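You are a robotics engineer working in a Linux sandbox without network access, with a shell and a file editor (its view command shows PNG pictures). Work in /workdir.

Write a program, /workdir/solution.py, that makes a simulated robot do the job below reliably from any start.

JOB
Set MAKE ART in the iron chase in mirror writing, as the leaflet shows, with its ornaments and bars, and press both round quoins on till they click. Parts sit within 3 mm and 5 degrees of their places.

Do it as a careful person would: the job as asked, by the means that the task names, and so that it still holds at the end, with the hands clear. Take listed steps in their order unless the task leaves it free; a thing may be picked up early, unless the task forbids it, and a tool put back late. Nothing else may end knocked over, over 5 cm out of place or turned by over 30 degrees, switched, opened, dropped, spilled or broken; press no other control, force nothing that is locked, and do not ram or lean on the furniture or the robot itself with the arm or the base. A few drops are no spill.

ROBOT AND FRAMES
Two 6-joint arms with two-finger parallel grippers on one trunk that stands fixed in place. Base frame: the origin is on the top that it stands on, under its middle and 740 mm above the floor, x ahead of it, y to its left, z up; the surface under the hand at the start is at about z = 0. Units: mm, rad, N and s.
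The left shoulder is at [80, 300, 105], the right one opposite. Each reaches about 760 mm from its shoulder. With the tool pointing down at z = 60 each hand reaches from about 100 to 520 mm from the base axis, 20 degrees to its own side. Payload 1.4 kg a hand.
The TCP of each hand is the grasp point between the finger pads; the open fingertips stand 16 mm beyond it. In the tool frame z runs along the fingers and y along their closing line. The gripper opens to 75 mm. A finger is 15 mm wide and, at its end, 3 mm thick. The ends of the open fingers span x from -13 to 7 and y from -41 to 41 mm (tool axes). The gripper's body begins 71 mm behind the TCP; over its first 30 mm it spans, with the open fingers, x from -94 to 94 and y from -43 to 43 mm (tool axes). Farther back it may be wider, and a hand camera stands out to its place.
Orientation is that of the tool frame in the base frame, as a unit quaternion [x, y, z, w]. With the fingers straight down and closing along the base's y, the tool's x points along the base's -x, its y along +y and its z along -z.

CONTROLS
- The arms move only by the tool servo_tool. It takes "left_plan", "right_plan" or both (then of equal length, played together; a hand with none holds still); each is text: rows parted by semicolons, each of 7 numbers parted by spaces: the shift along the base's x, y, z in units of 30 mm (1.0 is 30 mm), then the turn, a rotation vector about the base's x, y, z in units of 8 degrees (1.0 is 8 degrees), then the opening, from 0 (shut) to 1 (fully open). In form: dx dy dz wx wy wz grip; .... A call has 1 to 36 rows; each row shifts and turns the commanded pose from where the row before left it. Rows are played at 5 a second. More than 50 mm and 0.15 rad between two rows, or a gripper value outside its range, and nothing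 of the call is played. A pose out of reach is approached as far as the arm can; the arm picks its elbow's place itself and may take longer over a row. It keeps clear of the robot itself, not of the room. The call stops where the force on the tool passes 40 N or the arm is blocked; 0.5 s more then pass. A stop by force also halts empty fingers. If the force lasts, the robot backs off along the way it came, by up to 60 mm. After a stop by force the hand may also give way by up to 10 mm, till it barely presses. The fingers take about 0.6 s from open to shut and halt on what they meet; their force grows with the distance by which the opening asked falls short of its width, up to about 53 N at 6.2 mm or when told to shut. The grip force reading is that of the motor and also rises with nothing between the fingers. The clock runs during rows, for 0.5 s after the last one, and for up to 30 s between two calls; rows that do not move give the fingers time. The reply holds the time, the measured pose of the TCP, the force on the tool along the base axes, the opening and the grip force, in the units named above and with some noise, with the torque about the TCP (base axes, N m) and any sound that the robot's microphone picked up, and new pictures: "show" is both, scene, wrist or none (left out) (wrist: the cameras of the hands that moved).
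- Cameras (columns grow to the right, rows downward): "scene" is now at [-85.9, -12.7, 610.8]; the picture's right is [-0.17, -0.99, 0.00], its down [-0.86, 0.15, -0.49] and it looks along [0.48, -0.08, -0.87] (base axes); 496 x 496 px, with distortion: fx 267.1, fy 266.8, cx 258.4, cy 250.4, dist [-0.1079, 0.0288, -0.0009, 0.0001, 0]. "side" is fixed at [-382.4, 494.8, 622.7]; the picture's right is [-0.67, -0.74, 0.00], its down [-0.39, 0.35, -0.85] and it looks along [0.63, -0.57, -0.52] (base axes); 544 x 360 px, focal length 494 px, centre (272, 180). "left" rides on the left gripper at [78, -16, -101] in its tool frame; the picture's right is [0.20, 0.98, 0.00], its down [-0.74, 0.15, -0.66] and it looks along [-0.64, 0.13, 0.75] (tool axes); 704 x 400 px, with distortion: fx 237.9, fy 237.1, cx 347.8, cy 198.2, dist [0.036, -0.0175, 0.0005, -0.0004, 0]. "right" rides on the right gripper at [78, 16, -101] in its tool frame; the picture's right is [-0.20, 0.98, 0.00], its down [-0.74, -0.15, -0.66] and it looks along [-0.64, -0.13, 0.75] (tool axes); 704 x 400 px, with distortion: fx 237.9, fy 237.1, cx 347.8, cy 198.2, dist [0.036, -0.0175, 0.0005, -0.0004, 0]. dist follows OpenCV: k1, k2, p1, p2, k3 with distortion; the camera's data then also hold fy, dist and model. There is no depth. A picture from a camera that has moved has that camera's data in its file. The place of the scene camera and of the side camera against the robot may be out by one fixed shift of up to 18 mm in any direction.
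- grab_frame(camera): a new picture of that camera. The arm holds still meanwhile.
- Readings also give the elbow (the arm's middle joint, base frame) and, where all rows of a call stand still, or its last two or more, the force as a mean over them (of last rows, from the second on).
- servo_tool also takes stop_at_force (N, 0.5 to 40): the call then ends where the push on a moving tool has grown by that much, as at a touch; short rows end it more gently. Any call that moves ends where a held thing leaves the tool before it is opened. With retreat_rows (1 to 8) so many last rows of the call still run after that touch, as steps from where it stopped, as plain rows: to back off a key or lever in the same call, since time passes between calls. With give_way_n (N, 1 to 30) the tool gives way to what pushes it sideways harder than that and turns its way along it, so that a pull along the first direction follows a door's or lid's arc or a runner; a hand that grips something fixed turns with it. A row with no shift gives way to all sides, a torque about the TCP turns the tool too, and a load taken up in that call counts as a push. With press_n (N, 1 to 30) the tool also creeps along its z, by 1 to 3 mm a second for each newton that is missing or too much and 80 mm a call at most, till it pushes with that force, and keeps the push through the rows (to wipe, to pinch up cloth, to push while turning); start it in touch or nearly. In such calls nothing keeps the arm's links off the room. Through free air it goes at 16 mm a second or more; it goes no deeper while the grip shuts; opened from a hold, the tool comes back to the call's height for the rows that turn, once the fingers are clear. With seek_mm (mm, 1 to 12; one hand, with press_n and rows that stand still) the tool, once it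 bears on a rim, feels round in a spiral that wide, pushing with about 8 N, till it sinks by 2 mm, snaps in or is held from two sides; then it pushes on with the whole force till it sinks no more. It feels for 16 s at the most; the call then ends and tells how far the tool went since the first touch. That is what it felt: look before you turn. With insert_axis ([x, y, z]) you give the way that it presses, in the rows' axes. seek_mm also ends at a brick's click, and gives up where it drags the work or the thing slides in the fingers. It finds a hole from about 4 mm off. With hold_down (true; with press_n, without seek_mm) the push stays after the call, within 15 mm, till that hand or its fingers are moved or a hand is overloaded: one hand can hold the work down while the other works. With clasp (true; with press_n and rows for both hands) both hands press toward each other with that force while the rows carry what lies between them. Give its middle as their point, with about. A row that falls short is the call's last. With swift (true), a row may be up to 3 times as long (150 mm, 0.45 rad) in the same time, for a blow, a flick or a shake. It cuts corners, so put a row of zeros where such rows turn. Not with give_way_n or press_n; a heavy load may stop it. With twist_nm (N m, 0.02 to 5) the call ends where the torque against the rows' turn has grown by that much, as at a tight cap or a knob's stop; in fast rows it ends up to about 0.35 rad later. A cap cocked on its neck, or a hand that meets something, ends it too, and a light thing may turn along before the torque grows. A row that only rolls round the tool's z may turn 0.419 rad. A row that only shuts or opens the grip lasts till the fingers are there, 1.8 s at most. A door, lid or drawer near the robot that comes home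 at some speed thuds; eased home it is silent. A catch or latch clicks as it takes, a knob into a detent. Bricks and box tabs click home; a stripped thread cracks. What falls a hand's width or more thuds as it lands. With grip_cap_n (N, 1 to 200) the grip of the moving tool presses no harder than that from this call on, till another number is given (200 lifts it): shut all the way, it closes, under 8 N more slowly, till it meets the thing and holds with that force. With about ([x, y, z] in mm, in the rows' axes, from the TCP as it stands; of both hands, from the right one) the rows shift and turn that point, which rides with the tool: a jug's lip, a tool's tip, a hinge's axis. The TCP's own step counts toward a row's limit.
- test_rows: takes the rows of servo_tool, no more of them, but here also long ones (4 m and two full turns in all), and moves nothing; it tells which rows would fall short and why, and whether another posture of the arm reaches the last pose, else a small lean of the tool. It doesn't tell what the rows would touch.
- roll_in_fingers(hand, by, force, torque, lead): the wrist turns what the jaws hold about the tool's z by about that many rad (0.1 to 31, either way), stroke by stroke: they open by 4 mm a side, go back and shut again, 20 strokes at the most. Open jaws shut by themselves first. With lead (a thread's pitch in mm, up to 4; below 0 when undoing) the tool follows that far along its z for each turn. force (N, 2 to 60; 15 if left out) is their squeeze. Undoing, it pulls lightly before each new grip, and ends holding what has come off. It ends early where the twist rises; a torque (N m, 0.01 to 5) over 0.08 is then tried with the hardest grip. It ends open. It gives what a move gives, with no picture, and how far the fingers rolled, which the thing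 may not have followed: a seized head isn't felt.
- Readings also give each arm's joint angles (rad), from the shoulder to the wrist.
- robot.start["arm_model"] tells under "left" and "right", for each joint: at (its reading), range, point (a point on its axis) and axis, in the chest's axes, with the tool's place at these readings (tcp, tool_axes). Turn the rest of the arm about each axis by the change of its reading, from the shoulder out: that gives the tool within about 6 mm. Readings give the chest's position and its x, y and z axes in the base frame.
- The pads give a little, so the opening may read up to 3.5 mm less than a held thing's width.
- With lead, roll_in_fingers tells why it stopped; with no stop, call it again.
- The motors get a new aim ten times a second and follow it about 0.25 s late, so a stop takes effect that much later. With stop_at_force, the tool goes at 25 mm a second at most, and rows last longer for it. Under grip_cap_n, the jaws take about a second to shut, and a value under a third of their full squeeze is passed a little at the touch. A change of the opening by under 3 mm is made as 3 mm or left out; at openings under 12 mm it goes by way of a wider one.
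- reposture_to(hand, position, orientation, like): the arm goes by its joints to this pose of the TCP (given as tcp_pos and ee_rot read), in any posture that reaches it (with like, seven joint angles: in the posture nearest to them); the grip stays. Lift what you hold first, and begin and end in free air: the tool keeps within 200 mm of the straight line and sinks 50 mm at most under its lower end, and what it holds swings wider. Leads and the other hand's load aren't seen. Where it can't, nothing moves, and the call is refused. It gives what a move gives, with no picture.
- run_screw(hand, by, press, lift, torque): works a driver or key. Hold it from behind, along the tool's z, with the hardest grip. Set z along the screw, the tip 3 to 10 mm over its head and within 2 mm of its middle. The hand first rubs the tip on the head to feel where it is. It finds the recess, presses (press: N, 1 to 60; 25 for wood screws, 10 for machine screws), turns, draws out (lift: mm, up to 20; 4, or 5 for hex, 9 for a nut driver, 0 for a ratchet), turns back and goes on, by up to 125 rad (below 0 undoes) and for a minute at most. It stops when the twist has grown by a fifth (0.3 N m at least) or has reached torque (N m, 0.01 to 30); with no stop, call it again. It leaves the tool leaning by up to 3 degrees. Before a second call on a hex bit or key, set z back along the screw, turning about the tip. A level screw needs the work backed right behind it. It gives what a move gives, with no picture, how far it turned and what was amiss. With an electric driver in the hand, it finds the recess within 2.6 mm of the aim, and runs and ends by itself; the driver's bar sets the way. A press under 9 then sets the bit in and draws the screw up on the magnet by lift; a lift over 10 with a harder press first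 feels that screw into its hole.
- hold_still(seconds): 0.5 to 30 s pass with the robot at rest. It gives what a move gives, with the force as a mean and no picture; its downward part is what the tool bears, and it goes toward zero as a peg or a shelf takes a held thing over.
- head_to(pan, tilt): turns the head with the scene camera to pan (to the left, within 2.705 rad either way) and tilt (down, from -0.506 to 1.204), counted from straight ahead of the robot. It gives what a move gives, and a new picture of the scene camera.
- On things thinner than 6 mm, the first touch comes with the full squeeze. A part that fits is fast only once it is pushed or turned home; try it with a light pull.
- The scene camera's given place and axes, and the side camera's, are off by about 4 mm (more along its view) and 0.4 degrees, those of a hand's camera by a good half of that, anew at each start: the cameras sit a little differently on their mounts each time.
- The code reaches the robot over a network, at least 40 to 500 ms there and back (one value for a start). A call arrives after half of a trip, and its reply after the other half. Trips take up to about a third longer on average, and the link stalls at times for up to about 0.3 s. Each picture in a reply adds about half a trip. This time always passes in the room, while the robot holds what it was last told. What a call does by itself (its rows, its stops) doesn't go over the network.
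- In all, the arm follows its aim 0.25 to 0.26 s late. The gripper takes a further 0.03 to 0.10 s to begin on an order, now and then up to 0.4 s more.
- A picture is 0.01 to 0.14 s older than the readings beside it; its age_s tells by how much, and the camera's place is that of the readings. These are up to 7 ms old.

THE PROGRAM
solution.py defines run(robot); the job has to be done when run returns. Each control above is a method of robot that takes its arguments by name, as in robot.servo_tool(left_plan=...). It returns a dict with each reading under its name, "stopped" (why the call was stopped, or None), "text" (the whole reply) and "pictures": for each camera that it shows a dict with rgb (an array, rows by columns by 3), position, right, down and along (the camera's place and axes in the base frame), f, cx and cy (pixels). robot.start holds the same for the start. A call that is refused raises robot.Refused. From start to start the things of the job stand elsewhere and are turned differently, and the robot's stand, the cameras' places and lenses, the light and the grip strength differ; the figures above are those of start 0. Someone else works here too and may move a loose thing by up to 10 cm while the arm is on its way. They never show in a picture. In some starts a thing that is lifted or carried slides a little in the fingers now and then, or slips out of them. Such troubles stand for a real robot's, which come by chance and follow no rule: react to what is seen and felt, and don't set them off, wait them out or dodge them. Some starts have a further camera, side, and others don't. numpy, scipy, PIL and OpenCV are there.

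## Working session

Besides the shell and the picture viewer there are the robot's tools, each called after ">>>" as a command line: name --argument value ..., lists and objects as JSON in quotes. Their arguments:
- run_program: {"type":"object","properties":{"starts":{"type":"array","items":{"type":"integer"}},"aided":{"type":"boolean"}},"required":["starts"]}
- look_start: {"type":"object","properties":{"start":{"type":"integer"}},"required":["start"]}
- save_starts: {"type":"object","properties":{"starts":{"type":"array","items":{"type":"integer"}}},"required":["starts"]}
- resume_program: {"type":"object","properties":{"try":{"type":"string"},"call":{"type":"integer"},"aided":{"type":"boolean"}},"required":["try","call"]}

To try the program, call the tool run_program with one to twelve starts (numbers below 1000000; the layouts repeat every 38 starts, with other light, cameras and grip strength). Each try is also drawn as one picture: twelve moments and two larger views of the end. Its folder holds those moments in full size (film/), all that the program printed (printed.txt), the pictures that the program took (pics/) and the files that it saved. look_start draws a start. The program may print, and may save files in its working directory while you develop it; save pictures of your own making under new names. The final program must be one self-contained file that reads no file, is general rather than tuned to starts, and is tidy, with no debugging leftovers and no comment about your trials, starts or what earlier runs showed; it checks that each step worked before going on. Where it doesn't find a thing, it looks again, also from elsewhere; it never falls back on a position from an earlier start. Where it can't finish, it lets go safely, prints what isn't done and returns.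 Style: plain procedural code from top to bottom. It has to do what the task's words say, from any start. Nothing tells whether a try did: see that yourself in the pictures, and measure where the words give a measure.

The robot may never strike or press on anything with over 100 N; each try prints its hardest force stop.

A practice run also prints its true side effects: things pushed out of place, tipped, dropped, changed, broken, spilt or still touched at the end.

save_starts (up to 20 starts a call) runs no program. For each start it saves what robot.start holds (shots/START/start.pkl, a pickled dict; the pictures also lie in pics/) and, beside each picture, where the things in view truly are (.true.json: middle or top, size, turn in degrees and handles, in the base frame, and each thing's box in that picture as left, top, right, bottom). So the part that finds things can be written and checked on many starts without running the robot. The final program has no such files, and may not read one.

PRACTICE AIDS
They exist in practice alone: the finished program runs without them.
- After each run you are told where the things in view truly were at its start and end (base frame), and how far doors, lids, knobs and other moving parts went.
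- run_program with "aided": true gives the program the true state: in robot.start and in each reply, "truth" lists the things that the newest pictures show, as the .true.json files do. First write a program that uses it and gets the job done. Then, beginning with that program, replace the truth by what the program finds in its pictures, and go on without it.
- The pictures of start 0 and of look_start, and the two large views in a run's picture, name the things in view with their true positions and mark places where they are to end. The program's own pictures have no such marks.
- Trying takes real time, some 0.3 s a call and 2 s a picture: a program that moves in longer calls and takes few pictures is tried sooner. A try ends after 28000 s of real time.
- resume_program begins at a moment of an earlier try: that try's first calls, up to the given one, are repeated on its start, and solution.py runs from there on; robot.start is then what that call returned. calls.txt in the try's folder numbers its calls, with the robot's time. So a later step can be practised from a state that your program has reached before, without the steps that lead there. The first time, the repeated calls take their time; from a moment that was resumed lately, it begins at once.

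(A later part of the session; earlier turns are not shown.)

```bash
cd /workdir; sed -n 560,1060p solution.py
```

```text
def tool_pose(job, arm):
    return fk(arm.hand, true_joints(job, arm))


def lose(job, part, pose, why='lost sight of the %s'):
    """Forgets a part that may not be where it was thought to be, and notes where to look for it."""
    job.parts = [other for other in job.parts if other is not part]
    job.lost_at = pose[:3, 3] * (1, 1, 0)
    for arm in job.arms.values():
        if arm.load is part:
            arm.load = None
    raise Setback(why % part.kind)


def rows_for(hand, a, b):
    step = twist_between(fk(hand, a), fk(hand, b))
    return int(max(np.linalg.norm(step[:3]) / 38, np.linalg.norm(step[3:]) / .125)) + 1


def rows_through(arm, commands):
    """The plan that takes the arm's command through these joint angles, one row for each."""
    poses = [fk(arm.hand, q) for q in [arm.aim, *commands]]
    rows = [np.r_[(b[:3, 3] - a[:3, 3]) / 30, np.degrees(turn_of(b[:3, :3] @ a[:3, :3].T)) / 8, arm.asked / 75]
            for a, b in zip(poses, poses[1:])]
    return {arm.hand + '_plan': '; '.join(' '.join('%.5f' % value for value in row) for row in rows)}


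def playable(job, arm, commands):
    """How many of these joint commands the robot would play before the arm came too near to its own body."""
    places = np.array([fk(arm.hand, q)[:3, 3] for q in commands])
    if np.abs(np.subtract(commands, arm.aim)).max() == 0 or distances(places, robot_boxes()).min() > 170:
        return len(commands)
    short = re.search(r'fall short: row (\d+)', job.robot.test_rows(**rows_through(arm, commands))['text'])
    return int(short[1]) - 1 if short else len(commands)


def send(job, arm, commands, still=2, **options):
    """Plays one row for each of the joint commands, then rows that stand still, and takes the readings."""
    stops = [arm.aim] + [np.clip(q, JOINT_LOW, JOINT_HIGH) for q in commands]
    commands = [q for a, b in zip(stops, stops[1:]) for q in np.linspace(a, b, rows_for(arm.hand, a, b) + 1)[1:]]
    commands += [stops[-1]] * still
    while commands:
        batch, commands = commands[:36], commands[36:]
        count = playable(job, arm, batch)
        barred, batch = count < len(batch), batch[:count] or [arm.aim]
        reply = job.robot.servo_tool(**rows_through(arm, batch), **options)
        q = read_joints(arm.hand, reply)
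        arm.play = np.clip(arm.play - q + arm.q, -BACKLASH, BACKLASH)
        arm.q, arm.opening, arm.parked = q, reply[arm.hand + '_opening'], False
        arm.aim = q if reply['stopped'] else batch[-1]
        job.clicked |= re.search('heard:.*(snap|click)', reply['text']) is not None
        reply['stopped'] = reply['stopped'] or barred or 'out of reach' in reply['text']
        if reply['stopped']:
            break
    if arm.load is not None and arm.asked == 0:
        if reply['stopped'] and still > 1:
            send(job, arm, [], still=1)
        if arm.opening < arm.load.width - 7:
            lose(job, arm.load, tool_pose(job, arm), 'the %s slipped out of the fingers')
    return reply


def friction(arm, q):
    return FRICTION + PER_REACH * np.linalg.norm(fk(arm.hand, q)[:2, 3] - BASE[arm.hand][:2])


def follow(job, arm, path, ease_off=True):
    """Takes the arm through true joint angles, with commands that make up for friction and backlash.
    ease_off first takes back what the command lies beyond something that the hand has met."""
    here, play, lead, commands = true_joints(job, arm), arm.play, arm.aim - arm.q, []
    if ease_off:
        lead = np.clip(lead, *1.5 * friction(arm, here))
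    for q in path:
        step, (back, forth) = q - here, friction(arm, q)
        moving = np.abs(step) > (.0008, .001, .0015, .0015, .002, .003)
        needed = np.where(step > 0, np.maximum(forth, lead - step / 2), np.minimum(back, lead - step / 2))
        lead, play = np.where(moving, needed, lead), np.where(moving, -np.sign(step) * BACKLASH, play)
        if not commands:
            commands.append(here - job.belief[arm.slots] - play + lead)
        here = np.where(moving, q, here)
        commands.append(here - job.belief[arm.slots] - play + lead)
    return send(job, arm, commands)


def runs_free(arm):
    """Notes that the hand touches nothing, so that the command can't lie much beyond the friction."""
    lead, band = arm.aim - arm.q, friction(arm, arm.q)
    arm.aim = arm.q + np.clip(.8 * lead + .2 * np.clip(lead, *band), *2.5 * band)


def slacken(job, arm):
    """Puts the command of each joint in the middle of its friction, where the joint holds best."""
    send(job, arm, [arm.q + friction(arm, arm.q).mean(0)])


def straight(hand, start, goal, step):
    """Joint angles along the straight line between two poses of the tool, so many mm apart."""
    way, turn = goal[:3, 3] - start[:3, 3], turn_of(goal[:3, :3] @ start[:3, :3].T)
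    count = int(max(np.linalg.norm(way) / step, np.linalg.norm(turn) / .06)) + 1
    return list(ik(hand, np.array([frame(rot(turn * share) @ start[:3, :3], start[:3, 3] + way * share)
                                   for share in np.linspace(0, 1, count + 1)[1:]])))


def glide(job, arm, goal, step=8., ease_off=True):
    return follow(job, arm, straight(arm.hand, tool_pose(job, arm), goal, step), ease_off)


def fine_joints(hand, q, goal, slack=0.):
    """Joint angles that give the fingertips their place and turn in goal while base and elbow stay as in q, and
    the shoulder too if that leaves the height within slack. The hand tilts a little, but as friction holds those
    joints fast, the move ends more exactly than one of all joints."""
    for which in (WRIST, WRIST + SHOULDER):
        found = q.copy()
        for _ in range(4):
            pose, origins, axes = chain(hand, found)
            tip = apply(pose, TIP)
            off = np.r_[turn_of(goal[:3, :3] @ pose[:3, :3].T)[2], apply(goal, TIP) - tip]
            slopes = np.c_[axes[:, 2], np.cross(axes, tip - origins)][which, :len(which)]
            found[which] += np.clip(np.linalg.solve(slopes.T, off[:len(which)]), -.2, .2)
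        if abs(off[3]) < slack:
            break
    return found


def above(arm, goal, up):
    """The pose so far over the goal from which a fine move gets there without a tilt."""
    return fk(arm.hand, fine_joints(arm.hand, ik(arm.hand, goal), raised(goal, up)))


def creep(job, arm, goal, which=SHOULDER + WRIST, slack=0., ease_off=True):
    """Makes a fine move, or only the share that some joints have in it."""
    here = true_joints(job, arm)
    there = np.where(np.isin(range(6), which), fine_joints(arm.hand, here, goal, slack), here)
    rows = int(np.linalg.norm((fk(arm.hand, there) - fk(arm.hand, here))[:3, 3]) / 4) + 1
    return follow(job, arm, np.linspace(here, there, rows + 1)[1:], ease_off)


def miss(job, arm, goal):
    """How far the fingertips are from a pose, sideways and upward. A turn counts as it shows 50 mm away."""
    pose = tool_pose(job, arm)
    off, turn = apply(pose, TIP) - apply(goal, TIP), turn_of(pose[:3, :3] @ goal[:3, :3].T)
    return max(np.linalg.norm(off[:2]), 50 * abs(turn[2])), off[2]


def settle(job, arm, goal, within, slack=2.5):
    """Moves the tool to a pose and corrects it by the readings. Tells whether it got there or met something."""
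    for attempt in range(6):
        aside, over = miss(job, arm, goal)
        fine = fine_joints(arm.hand, true_joints(job, arm), goal, slack)
        near = np.linalg.norm(twist_between(goal, fk(arm.hand, fine))[3:]) < .03 + .008 * attempt
        if near and aside < within + .3 * attempt and abs(over) < slack + .2 * attempt:
            return True
        if attempt == 5 or attempt > 0 and over > slack + (6.5 if attempt == 1 else 2.5):
            return aside < within + 3 and abs(over) < slack + 2.5
        if near:
            reply = creep(job, arm, goal, slack=slack, ease_off=attempt == 0)
        else:
            reply = glide(job, arm, goal, ease_off=attempt == 0)
        if reply['stopped']:
            return False


def lead_for(hand, q, point, force):
    """How far the commands must lie beyond the joints for a point of the tool to push with a force."""
    pose, origins, axes = chain(hand, q)
    return np.cross(axes, apply(pose, point) - origins) @ force / STIFFNESS


def bear(job, arm, point, force):
    """Pushes with a point of the tool with a force, given along the base's axes, and eases off again."""
    lead = lead_for(arm.hand, true_joints(job, arm), point, force)
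    ramp = list(np.linspace(0, 1, int(np.linalg.norm(force) / 3) + 4)[1:])
    rest = arm.q + np.clip(arm.aim - arm.q, *friction(arm, arm.q))
    if send(job, arm, [rest + share * lead for share in ramp + [1] * 4 + ramp[::-2]] + [arm.q])['stopped']:
        send(job, arm, np.linspace(arm.aim, arm.q, 5)[1:])


def set_opening(job, arm, opening):
    arm.asked = float(np.clip(opening, 0, 75))
    return send(job, arm, [], still=4)


def balls_of(arm):
    balls = hand_balls(arm.hand, max(arm.opening, arm.asked))
    return balls if arm.load is None else np.vstack([balls, part_balls(arm.load.kind, arm.load.in_hand)])


def swing(hand, start, goal, balls):
    """Poses from start to goal, even in the joints and in the height of the hand's lowest point."""
    q0, q1 = ik(hand, start), ik(hand, goal)
    coarse = [fk(hand, q) for q in np.linspace(q0, q1, 7)]
    need = max(max(np.linalg.norm(d[:3]) / 30, np.linalg.norm(d[3:]) / .115)
               for d in map(twist_between, coarse, coarse[1:]))
    count = int(6 * need) + 1
    heights = np.linspace(lowest(start, balls), lowest(goal, balls), count + 1)
    poses = [fk(hand, q) for q in np.linspace(q0, q1, count + 1)]
    return [raised(T, height - lowest(T, balls)) for T, height in zip(poses, heights)][1:]


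def drawn_in(hand, pose, balls, radius, height):
    """The pose pulled toward the arm's foot, with the hand's lowest point at a height."""
    wrist = apply(pose, (-44, 0, -166.3)) - BASE[hand]
    inward = wrist[:2] * min(0, radius / np.linalg.norm(wrist[:2]) - 1)
    return shift(*inward, height - lowest(pose, balls)) @ pose


def folded(arm, yaw, height=35., lean=.2):
    return tool(BASE[arm.hand] + rot([0, 0, yaw]) @ (185, 0, height), yaw, lean)


def find_route(job, arm, goal, beyond=()):
    """Joint angles that take the hand over the things on the table and round the tall ones, or None.
    The robot must allow them, and the joint angles beyond as well."""
    start, balls = tool_pose(job, arm), balls_of(arm)
    berths = [(boxes, min(wanted, clearance([start, goal], balls, boxes) - 1))
              for boxes, wanted in [(obstacles(job, arm), 8), (job.tins, 8)] + [([b], 28) for b in job.furniture]]
    routes = [[]] + [[drawn_in(arm.hand, T, balls, radius, height) for T in ends]
                     for height in (45, 80, 130) for radius in (600, 380, 320, 260, 200)
                     for ends in ([start], [goal], [start, goal])]
    routes += [[folded(arm, ik(arm.hand, T)[0], *high) for T in (start, goal)] for high in ((120, .5), (260, 1.1))]
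    best, found = -.7, None
    for route in routes:
        stops = [start] + route + [goal]
        poses = [T for a, b in zip(stops, stops[1:]) for T in swing(arm.hand, a, b, balls)]
        if not reachable(job, arm, poses, .01).all():
            continue
        spare = min((clearance(poses, balls, boxes) - berth) / max(berth, 8) for boxes, berth in berths)
        if spare > best:
            joints = list(ik(arm.hand, np.array(poses)))
            some = joints[::-1 - len(joints) // 28][::-1]
            count = playable(job, arm, np.array(some + list(beyond)) - job.belief[arm.slots])
            if count == len(some) + len(beyond):
                best, found = spare, joints
            if best >= 0 or len(some) - 1 <= count < len(some) + len(beyond):
                break
    return found


def travel(job, arm, goal):
    """Takes the hand to a pose by a clear route. Tells whether it got there."""
    joints = find_route(job, arm, goal)
    if joints is None:
        return False
    joints = [true_joints(job, arm)] + joints
    eased = [np.mean(joints[:2], 0)] + joints[1:-1] + [np.mean(joints[-2:], 0), joints[-1]]
    arrived = not follow(job, arm, eased)['stopped'] and np.abs(miss(job, arm, goal)).max() < 15
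    if arrived:
        runs_free(arm)
    return arrived


def rise(job, arm, height=40.):
    """Lifts the hand straight up till its lowest point is at that height, at first by a fine move."""
    for short in (2, 6):
        here, pose = true_joints(job, arm), tool_pose(job, arm)
        lift = height - lowest(pose, balls_of(arm))
        if lift > short:
            far = lift > 18 and reachable(job, arm, [raised(pose, lift)], .01)[0]
            first = fine_joints(arm.hand, here, raised(pose, 15 if far else lift))
            rest = straight(arm.hand, fk(arm.hand, first), raised(pose, lift), 10) if far else []
            if follow(job, arm, list(np.linspace(here, first, 4)[1:]) + rest)['stopped']:
                outward = rot([0, 0, here[0]]) @ (4 * short, 0, 0)
                glide(job, arm, shift(*outward) @ raised(pose, lift))


def park(job, arm):
    """Folds an arm away to its own side."""
    if arm.parked:
        return
    rise(job, arm)
    side, balls = np.sign(BASE[arm.hand][1]), balls_of(arm)
    for need in (45, 20):
        for yaw in side * np.array([.6, .9, .3, 1.2, 1.5, 0]):
            goal = folded(arm, yaw)
            if clearance([goal], balls, obstacles(job)) > need and travel(job, arm, goal):
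                arm.parked, arm.rest = True, yaw
                return
    raise GiveUp('the %s arm finds no way to its resting place' % arm.hand)


def use(job, hand):
    """The arm to work with, once the other one is out of the way."""
    park(job, job.arms[HANDS[1 - HANDS.index(hand)]])
    job.hand = hand
    return job.arms[hand]


# ---------------------------------------------------------------- looking, and learning the arms' errors from it
# job.belief holds the offsets of both arms' joints, the error of the scene camera's pose, and x, y and turn of
# the chase; job.doubt is its covariance. Each look at the chase improves both.

SCENE, CHASE = slice(12, 18), slice(18, 21)
FIRST_DOUBT = np.r_[[.04, .015, .015, .04, .04, .04] * 2, [8, 8, 8, .006, .006, .006], [15, 15, .08]]
SLOP = spread_of(.6, .6, .6, .004, .004, .003)


def camera_pose(view, belief):
    if view.arm is None:
        return frame(rot(belief[SCENE][3:]) @ view.told[:3, :3], view.told[:3, 3] + belief[SCENE][:3])
    return fk(view.arm.hand, view.joints + belief[view.arm.slots]) @ view.arm.mount


def look(job, arm):
    reply = send(job, arm, [], still=1, show='wrist')
    view = view_of(reply['pictures'][arm.hand])
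    view.arm, view.joints = arm, arm.q + arm.play
    view.pose = camera_pose(view, job.belief)
    mask_gripper(view, arm.mount, arm.opening + (0 if arm.load is None else 2))
    return view


def scene_view(job, reply):
    view = view_of(reply['pictures']['scene'])
    view.arm, view.told = None, view.pose
    view.pose = camera_pose(view, job.belief)
    return view


def find_mount(job, arm):
    """Measures where the hand's camera sits, from the fingers in its picture."""
    for opening in (75, 55, 65):
        set_opening(job, arm, opening)
        view = view_of(job.robot.grab_frame(camera=arm.hand)['pictures'][arm.hand])
        edges = finger_edges(arm.opening)
        fit = fit_edges(view, inv(arm.mount), spread_of(2.5, 2, 2.5, .002, .002, .002), lambda pose: edges)
        if fit.share > .7:
            arm.mount = inv(fit.pose)
            return
    raise GiveUp('the %s camera does not show its fingers' % arm.hand)


def belief_slopes(job, view, pose_for):
    """How the pose of a thing, as this camera sees it, changes with the belief."""
    seen = inv(camera_pose(view, job.belief)) @ pose_for(job.belief)
    steps = np.diag(FIRST_DOUBT * 1e-3)
    return np.stack([twist_between(seen, inv(camera_pose(view, job.belief + s)) @ pose_for(job.belief + s)) / s.sum()
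                     for s in steps], 1)


def covers_for(job, view, pose, without=None):
    """The parts that may hide a thing at that pose, as boxes in its frame."""
    covers = []
    for part in job.parts:
        if part is not without and (not part.held or view.arm is not None and part is view.arm.load):
            at = view.pose @ inv(view.arm.mount) @ part.in_hand if part.held else pose_of(job, part)
            if np.linalg.norm(at[:2, 3] - pose[:2, 3]) < 200:
                into, low, high = part_box(part.kind, inv(pose) @ at)
                covers.append((into, low - (.3, .3, 0), high + (.3, .3, 1.5)))
    return covers


def see_chase(job, view):
    """Measures the chase in a picture and learns from it. Tells whether it was there."""
    slopes = belief_slopes(job, view, lambda belief: flat(*belief[CHASE]))
    doubt = slopes @ job.doubt @ slopes.T + SLOP
    guess = flat(*job.belief[CHASE])
    fit = fit_thing(view, 'chase', guess, doubt, covers_for(job, view, job.chase))
    if fit.share < (.55 if view.arm is None else .7) or fit.count < 35:
        return False
    gain = job.doubt @ slopes.T @ np.linalg.inv(doubt)
    job.belief = job.belief + gain @ fit.twist
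    job.doubt = job.doubt - gain @ (doubt - fit.doubt) @ gain.T
    seen = inv(view.pose) @ fit.pose
    view.pose = camera_pose(view, job.belief)
    job.chase = view.pose @ seen
    return True


def chase_may_have_moved(job, by):
    job.doubt[CHASE, CHASE] += spread_of(by, by, by / 120)


def keep_chase(job, view):
    """Measures the chase in a picture that has to show it."""
    if not see_chase(job, view):
        chase_may_have_moved(job, 6.)
        if not see_chase(job, view):
            job.chase_lost = True
            raise Setback('lost sight of the chase')


def reads_right(view, kind, pose):
    """Whether a block's face shows its own glyph the right way up, and no other glyph or turn fits it better."""
    if kind not in GLYPHS:
        return True
    half = SIZE[kind][0] / 2 - 1
    grid = np.stack(np.meshgrid(np.arange(-half, half + .1), np.arange(-20., 21), 22., indexing='ij'), -1)[:, :, 0]
    relief, seen = colour_at(view, apply(pose, grid), 'relief', 'seen')
    shown = seen > .99
    if shown.mean() < .55:
        return True
    likeness = {}
    for other in GLYPHS:
        for quarters in range(4):
            glyph = sample(SOFT_GLYPHS[other], ((grid @ rot([0, 0, quarters * np.pi / 2]))[..., :2] + 30) * 5)
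            likeness[other, quarters] = -np.corrcoef(glyph[shown], relief[shown])[0, 1] if glyph[shown].any() else 0
    return likeness[kind, 0] > max(.55, max(likeness.values()) - .02)


def in_chase(job, point):
    return (np.abs(apply(inv(job.chase), point)[:2]) < INNER).all()


def level_at(job, arm, point):
    """How high the chase's floor or the table lies at a point, as this arm reckons. Its reckoning of the table is
    known from the blocks that it has picked."""
    if in_chase(job, point):
        return job.chase[2, 3] + FLOOR
    known = np.array(arm.levels).reshape(-1, 3)
    weights = 1 / (1.5 + (np.linalg.norm(known[:, :2] - point[:2], axis=1) / 80) ** 2)
    return weights @ known[:, 2] / (weights.sum() + .1)


def see_loose(job, view, part, within):
    """Measures a part that lies loose. Tells whether it was there."""
    guess = levelled(part.pose, level_at(job, view.arm, part.pose[:3, 3]))
    slopes = belief_slopes(job, view, lambda belief: guess)
    covers, fit = covers_for(job, view, guess, part) + chase_boxes(inv(guess) @ job.chase), None
    for upward in (3.5,) if part.kind in GLYPHS else (1.5, 5.):
        if fit is None or fit.share < .8:
            doubt = slopes @ job.doubt @ slopes.T + spread_of(within, within, upward, .006, .006, within / 30)
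            other = fit_thing(view, part.kind, guess, doubt, covers)
            fit = other if fit is None or other.share > fit.share + .1 else fit
    if fit.share < .55 or fit.count < 20 or not reads_right(view, part.kind, fit.pose):
        return False
    part.pose = fit.pose
    return True


def see_seated(job, view, part, within):
    """Measures a part that lies in the chase, which was measured in the same picture. Tells whether it was there,
    or gives None if too little of it could show."""
    guess = job.chase @ part.seat
    covers = covers_for(job, view, guess, part) + chase_boxes(inv(part.seat))[:4]
    upward = 1.5 if part.kind == 'quoin' else .25
    doubt = spread_of(within, within, upward, .003, .003, 1.2 * within / max(SIZE[part.kind]))
    fit = fit_thing(view, part.kind, guess, doubt, covers)
    if fit.share < .5 or fit.count < 15:
        return None if fit.expected < 30 else False
    if not reads_right(view, part.kind, fit.pose):
        return False
    part.seat = levelled(inv(job.chase) @ fit.pose, FLOOR)
    return True


def see_held(job, view, part):
    """Measures how a part sits between the fingers."""
    hand = view.pose @ inv(view.arm.mount)
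    to_part = np.kron(np.eye(2), part.in_hand[:3, :3].T)
    for doubt in (spread_of(1.5, .4, 1.5, .01, .03, .01), spread_of(5, .4, 5, .01, .15, .01)):
        fit = fit_thing(view, part.kind, hand @ part.in_hand, to_part @ doubt @ to_part.T, held=True)
        if fit.share > .55 and fit.count >= 15:
            part.in_hand = inv(hand) @ fit.pose
            return True
    return False


def look_pose(job, arm, point, height=130., turn=0., ahead=.36):
    """A pose from which the hand's camera sees a point well, or None. turn is counted from straight outward;
    ahead is the angle from the way of the fingers at which the camera has the point."""
    outward = np.arctan2(*(point[:2] - BASE[arm.hand][:2])[::-1])
    options = sorted((2.5 * abs(angle - ahead) + 2 * abs(lean) + abs(other) + abs(up) / 60, angle, lean, other, up)
                     for angle in (ahead, .18, .55) for lean in (0, .2, .4, .6, -.25, -.5) for up in (0, 50, -35, 100)
                     for other in (0, -.5, .5, -1, 1, -1.5, 1.5))
    poses = []
    for _, angle, lean, other, up in options:
        pose = tool((0, 0, max(height + up, 60)), 0, lean)
        eye = apply(pose, MOUNT[arm.hand][1])
        poses.append(flat(*point[:2], outward + turn + other) @ shift(-eye[0] - eye[2] * np.tan(lean + angle), 0, 0) @ pose)
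    balls, boxes = hand_balls(arm.hand, 75), obstacles(job, arm, point) + job.tins
    for pose, fits in zip(poses, reachable(job, arm, poses, .06)):
        if fits and clearance([pose], balls, boxes) > 15 and clearance([pose], balls, job.furniture) > 26:
            return pose
    return None


def look_at(job, arm, point, **how):
    """Takes the hand to where it sees a point, and looks. Gives None if it can't get there."""
    rise(job, arm)
    pose = look_pose(job, arm, point, **how)
    return look(job, arm) if pose is not None and travel(job, arm, pose) else None


# ---------------------------------------------------------------- finding the chase, the leaflet and the parts

GROUND = np.stack(np.meshgrid(np.arange(-200., 801, 10), np.arange(-850., 851, 10), 0., indexing='ij'), -1)[:, :, 0]
LEAFLET = frame(rot([np.radians(58), 0, 0]))   # the sheet's plane, from the middle of its lower edge
TOUCH = np.ones((3, 3), np.uint8)


def sort_colours(view):
    """Sorts a picture's pixels by their colour against the table's, the bluest of its large bright areas."""
    logs = np.log(cv2.GaussianBlur(view.rgb, (0, 0), .8) + 10)
    some = logs[::4, ::4][view.free[::4, ::4] > 0]
    some = some[some[:, 1] > np.percentile(some[:, 1], 90) - .6]
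    order = np.argsort(some[:, 2] - some[:, 0])
    logs -= np.median(some[order[int(.82 * len(order)):int(.96 * len(order))]], 0)
    light, warm, red = logs[..., 0], logs[..., 0] - logs[..., 2], logs[..., 0] - logs[..., 1]
    colours = {'table': (abs(warm) < .11) & (abs(red) < .1) & (light > -.8),
```

```bash
cd /workdir; sed -n 1060,1540p solution.py
```

```text
    colours = {'table': (abs(warm) < .11) & (abs(red) < .1) & (light > -.8),
               'iron': (abs(warm - .23) < .12) & (abs(red - .13) < .07) & (light > -.8) & (light < .1),
               'paper': (abs(warm - .25) < .17) & ((red > .11) | (view.rgb[..., 0] > 240)) & (light > .05),
               'block': (warm > .5) & (red > .35 * warm) & (red < .51 * warm),
               'long bar': (warm > .65) & (red > .52 * warm) & (red < .68 * warm),
               'side bar': warm < -.35,
               'quoin': (warm > .8) & (red > .15 * warm) & (red < .34 * warm),
               'diamond': (warm > .7) & (red > .68 * warm),
               'tree': red < .3 * warm - .2,
               'relief': np.exp(light - np.maximum(0, red - .35)),
               'seen': np.ones_like(light)}
    view.colours = {name: (mask * view.free).astype(np.float32) for name, mask in colours.items()}


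def colour_at(view, points, *names):
    """How much of these colours the view shows at points of the base frame, given as rows and columns."""
    if not hasattr(view, 'colours'):
        sort_colours(view)
    uv = pixels(view, apply(inv(view.pose), points))
    return [sample(view.colours[name], uv) for name in names]


def search_flat(score, low, high):
    """The x, y and turn within a range that score best. score takes a stack of poses."""
    random = np.random.default_rng(1)
    tries, spread = random.uniform(low, high, (12000, 3)), np.array([20, 20, .12])
    for _ in range(8):
        poses = np.tile(np.eye(4), (len(tries), 1, 1))
        poses[:, :3, :3], poses[:, :2, 3] = Rotation.from_euler('z', tries[:, 2:]).as_matrix(), tries[:, :2]
        scores = np.concatenate([score(some) for some in np.array_split(poses, len(poses) // 1000)])
        best = tries[np.argsort(-scores)[:25]]
        tries, spread = np.vstack([best, np.repeat(best, 40, 0) + random.normal(size=(1000, 3)) * spread]), .65 * spread
    return best[0], scores.max()


def shown_share(views, poses, points, name):
    """For each pose, the share of its points that the views show in a colour."""
    placed = np.einsum('pij,nj->pni', poses[:, :3, :3], points) + poses[:, None, :3, 3]
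    return np.mean([colour_at(view, placed, name)[0].mean(1) for view in views], 0)


def find_chase(job, views):
    """Finds the chase in the scene camera's pictures, up to a half turn. Tells whether it did."""
    rim = outline(corners(OUTER[0] - 7, OUTER[1] - 7, WALL_TOP), 20)[:, :3]
    around = outline(corners(OUTER[0] + 14, OUTER[1] + 14, 4), 22)[:, :3]
    middle = outline(corners(45, 35, FLOOR), 40)[:, :3]
    place, score = search_flat(
        lambda poses: shown_share(views, poses, rim, 'iron') + shown_share(views, poses, around, 'table')
        - shown_share(views, poses, np.vstack([rim, middle]), 'table'), (50, -500, 0), (600, 500, np.pi))
    place[2] = job.belief[CHASE][2] + wrap(place[2] - job.belief[CHASE][2], np.pi)
    job.belief[CHASE], job.chase = place, flat(*place)
    job.doubt[CHASE], job.doubt[:, CHASE] = 0, 0
    job.doubt[CHASE, CHASE] = np.diag(FIRST_DOUBT[CHASE] ** 2)
    return score > .9 and any([see_chase(job, view) for view in views])


def pin_signs(view, chase):
    """How much more the view shows pins where this pose of the chase has them than where a half turn has."""
    signs = []
    for pose in (chase, chase @ flat(0, 0, np.pi)):
        for (x, y), along in zip(PINS, ((0, 1, 0), (1, 0, 0))):
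            points = np.array([[(x, y, z) + step * np.array(along) for z in (6, 9, 12, 15, 17)]
                               for step in np.arange(-14, 15, 2)])
            shade, seen = colour_at(view, apply(pose, points), 'relief', 'seen')
            shade = np.log(shade + .05)
            bump = np.abs(shade[4:-4] - (shade[:-8] + shade[8:]) / 2).mean(1)
            signs.append(bump[1:-1].max() if seen.min() > .99 else np.nan)
    return np.nansum(np.subtract(signs[:2], signs[2:]))


def find_leaflet(job, views):
    """Finds the leaflet, and notes it, the wall behind it and the strip with the tins as things in the way."""
    def sheet(x, y, step):
        return apply(LEAFLET, outline(corners(x, y, 0), step)[:, :3] + (0, 156, 0))

    edge, within, around = sheet(205, 151, 30), sheet(120, 70, 40), sheet(218, 164, 30)
    before = line((-200, -14, 0), (200, -14, 0), 25)[:, :3]
    place, score = search_flat(
        lambda poses: shown_share(views, poses, np.vstack([edge, within]), 'paper')
        - shown_share(views, poses, around, 'paper') - shown_share(views, poses, edge, 'table')
        + .4 * shown_share(views, poses, before, 'table'),
        (200, -600, -2.7), (800, 600, -.45))
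    if score < .55:
        return False
    pose = flat(*place)
    job.furniture = [box(pose @ LEAFLET, (-218, -10, -200), (218, 320, 6)), box(pose, (-2000, 205, 0), (2000, 900, 900))]
    job.tins = [box(pose, (-2000, 50, 0), (2000, 185, 58))]
    return True


def block_templates():
    """Each block's face at each turn, on a grid of 1.5 mm: kinds and turns, the face, and its bare wood."""
    grid = np.stack(np.meshgrid(*[np.arange(-19, 20) * 1.5] * 2, indexing='ij'), -1)
    names, faces, woods = [], [], []
    for kind, glyph in SOFT_GLYPHS.items():
        for yaw in np.arange(48) * np.pi / 24:
            local = grid @ rot([0, 0, yaw])[:2, :2]
            names.append((kind, yaw))
            faces.append((np.abs(local) < np.array(SIZE[kind][:2]) / 2 - .3).all(-1).ravel())
            woods.append(1 - sample(glyph, (local + 30) * 5).ravel())
    return names, np.array(faces, np.float32), np.array(woods, np.float32)


TEMPLATES = block_templates()


def read_block(view, near):
    """The kind, pose and merit of the block that fits best about a point of its underside."""
    names, faces, woods = TEMPLATES
    grid = np.stack(np.meshgrid(*[np.arange(-33, 34) * 1.5] * 2, 22., indexing='ij'), -1)[:, :, 0] + near
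    relief, table, seen, red, green = [
        np.lib.stride_tricks.sliding_window_view(image, (39, 39)).reshape(29 * 29, -1)
        for image in colour_at(view, grid, 'relief', 'table', 'seen', 'diamond', 'tree')]
    weights = faces / faces.sum(1, keepdims=True)
    pattern = woods - (weights * woods).sum(1, keepdims=True)
    pattern /= np.sqrt((weights * pattern ** 2).sum(1, keepdims=True))
    spread = np.sqrt(np.maximum(relief ** 2 @ weights.T - (relief @ weights.T) ** 2, .01))
    merit = relief @ (weights * pattern).T / spread - (table + 3 * (1 - seen)) @ weights.T
    for kind, colour in (('diamond', red), ('tree', green)):
        wanted = np.array([name[0] == kind for name in names])
        shown = np.minimum(colour @ weights.T / .08, 1)
        merit -= .3 * np.abs(shown - wanted)
    at, which = np.unravel_index(merit.argmax(), merit.shape)
    x, y = near[:2] + 1.5 * (np.array(divmod(at, 29)) - 14)
    return names[which][0], flat(x, y, names[which][1], near[2]), merit.max()


def sightings(view, level=0.):
    """The kind, rough pose and merit of each part that a hand's camera shows well, lying at that level."""
    grid = np.stack(np.meshgrid(*[np.arange(-110, 111) * 3.] * 2, 0., indexing='ij'), -1)[:, :, 0]
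    steep = np.linalg.norm(grid, axis=2) < 1.6 * (view.pose[2, 3] - level)
    grid += (*view.pose[:2, 3], level)
    wood = cv2.GaussianBlur(colour_at(view, grid + (0, 0, 16), 'block')[0], (0, 0), 4)
    peaks = (wood > .15) & (wood == cv2.dilate(wood, np.ones((9, 9)))) & steep & (cv2.blur(wood, (41, 41)) < .45)
    found = [read_block(view, near) for near in grid[peaks]]
    for kind in ('long bar', 'side bar', 'quoin'):
        mask = (colour_at(view, grid + (0, 0, .65 * SIZE[kind][2]), kind)[0] > .5).astype(np.uint8)
        count, labels = cv2.connectedComponents(cv2.morphologyEx(mask, cv2.MORPH_CLOSE, TOUCH))
        for points in (grid[labels == k] for k in range(1, count) if steep[labels == k].mean() > .5):
            _, sizes, axes = np.linalg.svd(points[:, :2] - points[:, :2].mean(0), full_matrices=False)
            length, width = np.resize(sizes, 2) * np.sqrt(12 / len(points))
            if abs(length - SIZE[kind][0]) < 17 and 8 < width < 36:
                found.append((kind, flat(*points[:, :2].mean(0), np.arctan2(*axes[0, ::-1]), level), .8))
    return sorted((sighting for sighting in found if sighting[2] > .67), key=lambda sighting: -sighting[2])


def new_part(kind, pose):
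    """seat is its pose in the chase once it lies there, and place the number of its place in the form."""
    return Record(kind=kind, pose=pose, seat=None, place=None, held=False, relayed=False, done=False, merit=0.,
                  pushes=[])


def loose_parts(job, kind=None):
    return [part for part in job.parts if part.seat is None and not part.held and kind in (None, part.kind)]


def note_ground(job, view):
    job.bare |= colour_at(view, GROUND, 'table')[0] > .9


def table_top(job):
    """Which points of the ground lie on the table."""
    bare = cv2.morphologyEx(job.bare.astype(np.uint8), cv2.MORPH_OPEN, np.ones((5, 5), np.uint8))
    return cv2.fillConvexPoly(np.zeros_like(bare), cv2.convexHull(cv2.findNonZero(bare)), 1) > 0


def note_parts(job, view, without=None):
    """Adds the loose parts that a hand's camera shows to those that are known."""
    note_ground(job, view)
    for kind, pose, merit in sightings(view):
        known = job.parts
        twins = [part for part in known
                 if not part.held and np.linalg.norm(pose_of(job, part)[:2, 3] - pose[:2, 3]) < 22]
        if hidden(view.pose[:3, 3], pose[None, :3, 3], job.furniture)[0] or any(
                part is without or part.seat is not None or part.merit >= merit and part.kind != kind for part in twins):
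            continue
        job.parts = [other for other in known if not any(other is twin for twin in twins)]
        guesses = [new_part(kind, pose @ flat(0, 0, turn)) for turn in ((0, np.pi) if kind in GLYPHS else (0,))]
        seen = next((guess for guess in guesses if see_loose(job, view, guess, 4.)), None)
        if seen is None:
            job.parts = known
            continue
        part = next((twin for twin in twins if twin.kind == kind), seen)
        turn = min(turns_of(kind), key=lambda turn: abs(yaw_of(inv(part.pose) @ seen.pose @ turn)))
        part.pose, part.merit = seen.pose @ turn, max(merit, part.merit)
        job.parts.append(part)


def scene_views(job, pans):
    return [scene_view(job, job.robot.head_to(pan=float(pan), tilt=1.1)) for pan in pans]


def survey(job, found):
    """Takes pictures with the scene camera, in more and more directions, till found(job, views) holds."""
    pan = job.robot.start['head pan, tilt'][0]
    for pans in ((pan,), (pan + .35, pan - .35), (.7, 0, -.7)):
        views = scene_views(job, pans)
        if found(job, views):
            return views
    raise GiveUp('the scene camera does not show the chase or the leaflet')


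def find_chase_again(job):
    for arm in job.arms.values():
        park(job, arm)
    survey(job, find_chase)
    job.chase_lost = False


def calibrate(job, hand):
    """Looks at the chase from several sides, which shows the offsets of the arm's joints. Gives the good views."""
    sights = []
    for x, y, height, turn in ((0, 0, 150, 0), (0, 0, 90, 1.1), (0, 0, 90, -1.1), (-60, 0, 70, 0), (0, 60, 120, .5),
                               (0, -60, 70, -.5), (40, 0, 130, 0), (-40, 40, 160, -.8), (-40, -40, 160, .8)):
        view = look_at(job, use(job, hand), job.chase[:3, 3] + (x, y, 0), height=height, turn=turn)
        if view is not None and see_chase(job, view):
            sights.append((view, job.chase))
        elif view is not None:
            find_chase_again(job)
        if len(sights) == 5:
            break
    return sights


def lacking(job):
    """The kinds of which fewer parts are known than the form needs."""
    kinds = [place[0] for place in PLACES]
    return [kind for kind in SIZE if sum(part.kind == kind for part in job.parts) < kinds.count(kind)]


def search_table(job, turn):
    """Looks for the parts that are lacking: first where the scene camera shows colour, then where it shows nothing.
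    turn is the side from which the hands look."""
    for arm in job.arms.values():
        park(job, arm)
    job.bare[:] = False
    interest = np.ones(job.bare.shape, np.float32)
    for view in scene_views(job, (.7, -.7, 0)):
        note_ground(job, view)
        coloured = sum(colour_at(view, GROUND + (0, 0, 12), 'block', 'long bar', 'side bar', 'quoin'))
        behind = hidden(view.pose[:3, 3], GROUND.reshape(-1, 3), job.furniture).reshape(coloured.shape)
        interest = np.maximum(interest, 300 * coloured * ~behind * (cv2.blur(coloured, (11, 11)) < .4))
    nearness = {hand: np.linalg.norm(GROUND[..., :2] - BASE[hand][:2], axis=2) for hand in HANDS}
    interest *= table_top(job) & (np.minimum(*nearness.values()) < 680) & (GROUND[..., 0] > -50)
    for _ in range(40):
        interest[job.bare & (interest <= 1) | (distances(GROUND + (0, 0, 8), obstacles(job)) < 16)] = 0
        dense = cv2.GaussianBlur(interest, (0, 0), 3.5)
        if not lacking(job) or dense.max() < .12:
            return
        cell = np.unravel_index(np.argmax(dense * (1 + 3 * (nearness[job.hand] < 420))), dense.shape)
        point = GROUND[cell]
        for hand in sorted(HANDS, key=lambda hand: nearness[hand][cell] - 60 * (hand == job.hand)):
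            if look_pose(job, job.arms[hand], point, turn=turn) is not None:
                view = look_at(job, use(job, hand), point, turn=turn)
                if view is not None:
                    note_parts(job, view)
                    break
        interest[np.linalg.norm(GROUND - point, axis=2) < 50] = 0


# ---------------------------------------------------------------- choosing grips

HOVER = 34.   # how far over a grip or a place the hand stops to look
TIP_HEIGHT = {'long bar': 3.5, 'side bar': 3.5, 'quoin': 8.}   # of the fingertips over a part's underside; blocks: 7
SHUT = finger_points(0)


def grips_for(kind, leans=(0, 8, 16, 24, 32, 40, -10, -20, -30, -38), sides=(0,)):
    """Ways to hold a part with the hand tilted by those degrees. pose is the tool's pose in the part's frame."""
    grips, count = [], 16 if kind == 'quoin' else 4 if kind in GLYPHS else 2
    for yaw, lean, side in product(np.arange(count) * 2 * np.pi / count, np.radians(leans), np.radians(sides)):
        length, width = SIZE[kind][:2] if abs(np.cos(yaw)) > .5 else SIZE[kind][1::-1]
        places = (0, -22, 22, -34, 34, -46, 46) if length > 50 else (0,)
        if kind in GLYPHS and abs(lean) > .5:
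            places = (0, np.sign(lean) * (8 - length / 2), np.sign(lean) * (4 - length / 2))
        for along in places:
            pose = flat(0, 0, yaw) @ tool((along, 0, 0), 0, lean, side) @ shift(1.5, 0, -8)
            pose = raised(pose, TIP_HEIGHT.get(kind, 7.) - apply(pose, SHUT)[:, 2].min())
            pose = raised(pose, max(0, 2.5 - apply(pose, finger_points(width + 14))[:, 2].min()) if side else 0)
            cost = (lean / .3) ** 2 * (1 if lean > 0 else 2) + (3.5 * along / length) ** 2 + (side / .1) ** 2
            grips.append(Record(pose=pose, width=width, cost=cost))
    return grips


def turns_of(kind):
    """The turns about the upright that leave a part as it was."""
    count = 16 if kind == 'quoin' else 2 if kind in HALF_TURN_ALIKE else 1
    return [flat(0, 0, 2 * np.pi * k / count) for k in range(count)]


def strain(job, arm, poses):
    """A cost for working at each pose: nothing with room in all joints and far from earlier trouble, and
    infinite out of reach."""
    poses, offsets = np.array(poses), job.belief[arm.slots]
    joints, hovering = ik(arm.hand, poses), raised(poses, HOVER)
    room = np.minimum(joint_room(joints - offsets), joint_room(ik(arm.hand, hovering) - offsets))
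    hovering[:, :2, 3] += 16 * np.c_[np.cos(joints[:, 0]), np.sin(joints[:, 0])]
    leeway, foot = np.minimum(room, joint_room(ik(arm.hand, hovering) - offsets)), foot_room(arm.hand, poses)
    cost = 3 * np.maximum(0, 1 - leeway / .3) ** 2 + 10 * np.maximum(0, 1 - foot / 18) ** 2
    for q in arm.troubles:
        apart = ((joints - q) ** 2).sum(1)
        cost += 6 * np.exp(-apart / .06) + 6 * np.exp(-apart / .0002)
    return np.where((room > .05) & (foot > -20), cost, np.inf)


def can_work_at(job, arm, goal, force=3., stir=6.):
    """Whether the hand has a route to a pose, and the robot lets it stir there and bear down with a force."""
    q = ik(arm.hand, goal)
    around = [ik(arm.hand, shift(*(stir * np.array(way))) @ goal)
              for way in ((1, 0, -.8), (0, 1, -.8), (-1, 0, -.8), (0, -1, -.8))]
    pressing = q + lead_for(arm.hand, q, (0, 0, 0), (0, 0, -force))
    if find_route(job, arm, raised(goal, HOVER), [q, *around, pressing]) is None:
        arm.troubles.append(q)
        return False
    return True


def room_on_way_down(pose, balls, boxes):
    return clearance([raised(pose, up) for up in (0, 6, 14, HOVER)], balls, boxes)


def opening_for(job, arm, part, grip, pose):
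    """The widest useful opening with which the hand gets down to a part at that pose, or None."""
    goal = pose @ grip.pose
    boxes = obstacles(job, arm, goal[:3, 3], part)
    for extra, need in ((20, 6), (14, 4), (9, 2), (6, 1)):
        balls = hand_balls(arm.hand, grip.width + extra)
        if lowest(goal, balls[balls[:, 3] > 0]) > 6 and room_on_way_down(goal, balls, boxes) > need:
            return grip.width + extra
    return None


def drop_for(job, arm, part, in_hand, width, seat):
    """Where to set a part down, short of its seat, so that it and the fingers have room. Gives seat and room."""
    goal = job.chase @ seat @ inv(in_hand)
    boxes, hand = obstacles(job, arm, goal[:3, 3], part), hand_balls(arm.hand, width + 3)
    if part.kind == 'quoin':
        return seat, room_on_way_down(goal, hand, boxes)
    balls = np.vstack([hand, part_balls(part.kind, in_hand)])
    boxes = [b for b in boxes if clearance([goal], balls, [b]) < 25]
    gaps = [(9.5, 11, 12.5) if axis == LENGTHWISE.get(part.kind) else (4, 5.5, 7, 8.5, 10, 12, 15) for axis in (0, 1)]
    offsets = np.array([(-x, -y, 0) for x in gaps[0] for y in gaps[1]])
    points = apply(goal, balls[:, :3]) + (offsets @ job.chase[:3, :3].T)[:, None]
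    rooms = np.minimum(*[(distances(points + (0, 0, up), boxes) - balls[:, 3]).min(1) for up in (0, 9)])
    best = np.argmax(np.minimum(rooms, 4.5) + offsets.sum(1) / 10)
    return shift(*offsets[best]) @ seat, rooms[best]


def ways_to_pick(job, part, grips):
    """Those of the grips with which the arms can take a part from where it lies, cheapest first."""
    ways, pose = [], pose_of(job, part)
    for arm in job.arms.values():
        for number, cost in enumerate(strain(job, arm, [pose @ grip.pose for grip in grips])):
            grip = grips[number]
            opening = opening_for(job, arm, part, grip, pose) if cost < np.inf else None
            if opening:
                ways.append(Record(arm=arm, grip=grip, number=number, opening=opening, seat=None, spot=None,
                                   cost=cost + grip.cost + (20 - opening + grip.width) ** 2 / 60
                                   + .3 * (arm.hand != job.hand)))
    return sorted(ways, key=lambda way: way.cost)


def ways_to_set(job, part, seat):
    """The grips with which the arms can set a part in its seat, cheapest first."""
    ways, grips, rooms = [], grips_for(part.kind), {}
    for arm in job.arms.values():
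        for turn in turns_of(part.kind):
            for number, cost in enumerate(strain(job, arm, [job.chase @ seat @ turn @ grip.pose for grip in grips])):
                grip = grips[number]
                key = arm.hand, np.rint(100 * turn @ grip.pose).astype(int).tobytes()
                if cost < np.inf and key not in rooms:
                    rooms[key] = drop_for(job, arm, part, inv(grip.pose), grip.width, seat @ turn)[1]
                if cost < np.inf and rooms[key] > 1:
                    ways.append(Record(arm=arm, grip=grip, number=number, seat=seat @ turn,
                                       cost=cost + max(0, 3 - rooms[key])))
    return sorted(ways, key=lambda way: way.cost + way.grip.cost)


def free_spots(job, part):
    """Poses on the table with room round them for a part."""
    clear = cv2.erode(table_top(job).astype(np.uint8), np.ones((15, 15), np.uint8)) > 0
    points = GROUND[::3, ::3][(clear & job.bare)[::3, ::3]]
    points = points[(points[:, 0] > 100) & (points[:, 0] < 500) & (np.abs(points[:, 1]) < 480)]
    spots = np.array([flat(x, y, yaw) for x, y, _ in points for yaw in np.arange(12) * np.pi / 6]).reshape(-1, 4, 4)
    along = np.array([(k * (SIZE[part.kind][0] - 14) / 4, 0, 5, 1) for k in range(-2, 3)])
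    points = np.einsum('pij,nj->pni', spots, along)[..., :3]
    return spots[distances(points, obstacles(job, without=part) + job.tins).min(1) > 48]


def plan_relay(job, part, picks, sets):
    """The cheapest way to lay a part on the table so that a second grip takes it to its seat, or None."""
    spots = free_spots(job, part)
    if not (len(spots) and picks and sets):
        return None
    picks, sets = picks[:16], sets[:16 * len(turns_of(part.kind)):len(turns_of(part.kind))]
    first = np.array([way.cost + strain(job, way.arm, spots @ way.grip.pose) for way in picks])
    second = np.array([way.cost + way.grip.cost + strain(job, way.arm, spots @ way.grip.pose) for way in sets])
    carried = sum(np.linalg.norm(spots[:, :2, 3] - T[:2, 3], axis=1) for T in (pose_of(job, part), job.chase))
    costs = first.min(0) + second.min(0) + carried / 500
    for k in np.argsort(costs)[:min(200, np.isfinite(costs).sum())]:
        ways = picks[first[:, k].argmin()], sets[second[:, k].argmin()]
        if all(opening_for(job, way.arm, part, way.grip, spots[k]) == way.grip.width + 20 for way in ways):
            return Record(**dict(vars(ways[0]), spot=spots[k], cost=costs[k] + 2.5))
    return None


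def plan_for(job, part, seat):
    """The cheapest way to get a part to its seat, with one grip or by way of the table, or None.
    Grips that tilt far or sideways serve only to fetch a part that no other grip reaches."""
    picks, sets = ways_to_pick(job, part, grips_for(part.kind)), ways_to_set(job, part, seat)
    if not picks:
        picks = ways_to_pick(job, part, grips_for(part.kind, (0, 16, 32, 40, 48), (0, -9, 9, -17, 17)))
        return plan_relay(job, part, picks, sets)
    taking = {(way.arm.hand, way.number): way for way in picks}
    plans = [Record(**dict(vars(pick), seat=way.seat, cost=pick.cost + way.cost))
             for way in sets for pick in [taking.get((way.arm.hand, way.number))] if pick]
    if not plans or min(plan.cost for plan in plans) > 3.5 and not part.relayed:
        plans.append(plan_relay(job, part, picks, sets))
    return min(filter(None, plans), key=lambda plan: plan.cost, default=None)


def pushing_poses(part, axis):
    """Costs and poses of the shut fingers against a part, for a push along the chase's x (0) or y (1)."""
    way, size = np.eye(3)[axis], np.array(SIZE[part.kind], float)
    own = int(abs(part.seat[axis, 1]) > .7)
    inward = np.sign(part.seat[axis, own]) * np.eye(3)[own]
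    top, broad, options = FLOOR + size[2], size[1 - own], []
    for yaw, cost in ((90, 0), (-90, 0), (180, .5), (120, 1), (-120, 1), (150, 1.5), (-150, 1.5), (65, 2), (-65, 2)):
        for lean in (0, .15, .3, .45, -.2):
            for side in (0, .15, -.15, .3, -.3):
                pose = tool((0, 0, 0), axis * np.pi / 2 + np.radians(yaw), lean, side)
                pose = raised(pose, top - 11 - apply(pose, SHUT)[:, 2].min())
                points = apply(pose, SHUT)
                front = (points @ way)[points[:, 2] < top + .5].max()
                tip = points[points[:, 2] < top - 8]
                if front - (tip @ way).max() > 3.5:
                    continue
                touch = tip.mean(0) * (1 - way) * (1, 1, 0) + front * way
                for along in (0, 17, -17, 27, -27) if broad > 50 else (0, 3, -3, 6, -6):
                    face = apply(part.seat, np.eye(3)[1 - own] * along - inward * size[own] / 2) * (1, 1, 0)
                    options.append((cost + (lean / .25) ** 2 + (side / .15) ** 2 + 5 * abs(along) / broad,
                                    shift(*(face - touch)) @ pose))
    return options


def plan_push(job, part, axis, gap):
    """An arm, a pose of its fingers against a part, and how far behind that they can come down; or None."""
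    way, options, ranked = np.eye(3)[axis], pushing_poses(part, axis), []
    for arm in job.arms.values():
        costs = sum(strain(job, arm, [job.chase @ shift(*(way * by)) @ pose for _, pose in options])
                    for by in (-5, gap + 6))
        around = hand_balls(arm.hand, 0), obstacles(job, arm, pose_of(job, part)[:3, 3], part)
        ranked += [(cost + more / 2 + 1.5 * (arm.hand != job.hand), arm, pose, around)
                   for (cost, pose), more in zip(options, costs) if more < np.inf]
    for back, need in ((5, 2.5), (3.5, 1.2), (2.5, .3)):
        for _, arm, pose, around in sorted(ranked, key=lambda option: option[0]):
            if clearance([job.chase @ shift(*(way * gap)) @ pose], *around) > .4 * need and \
                    room_on_way_down(job.chase @ shift(*(way * -back)) @ pose, *around) > need:
                return arm, pose, back
    return None


# ---------------------------------------------------------------- picking, placing and pushing

def seat_of(number):
    return flat(*PLACES[number][1:], FLOOR)


def go_over(job, arm, goal, height=HOVER):
    rise(job, arm)
    if not travel(job, arm, raised(goal, height)):
        arm.troubles.append(ik(arm.hand, goal))
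        raise Setback('the %s hand did not get through' % arm.hand)


def let_go(job, arm, opening):
    """Opens the fingers, which also ends a push, and lifts the hand off."""
    part, arm.load = arm.load, None
    part.held = False
    set_opening(job, arm, opening)
    rise(job, arm, 38)
```

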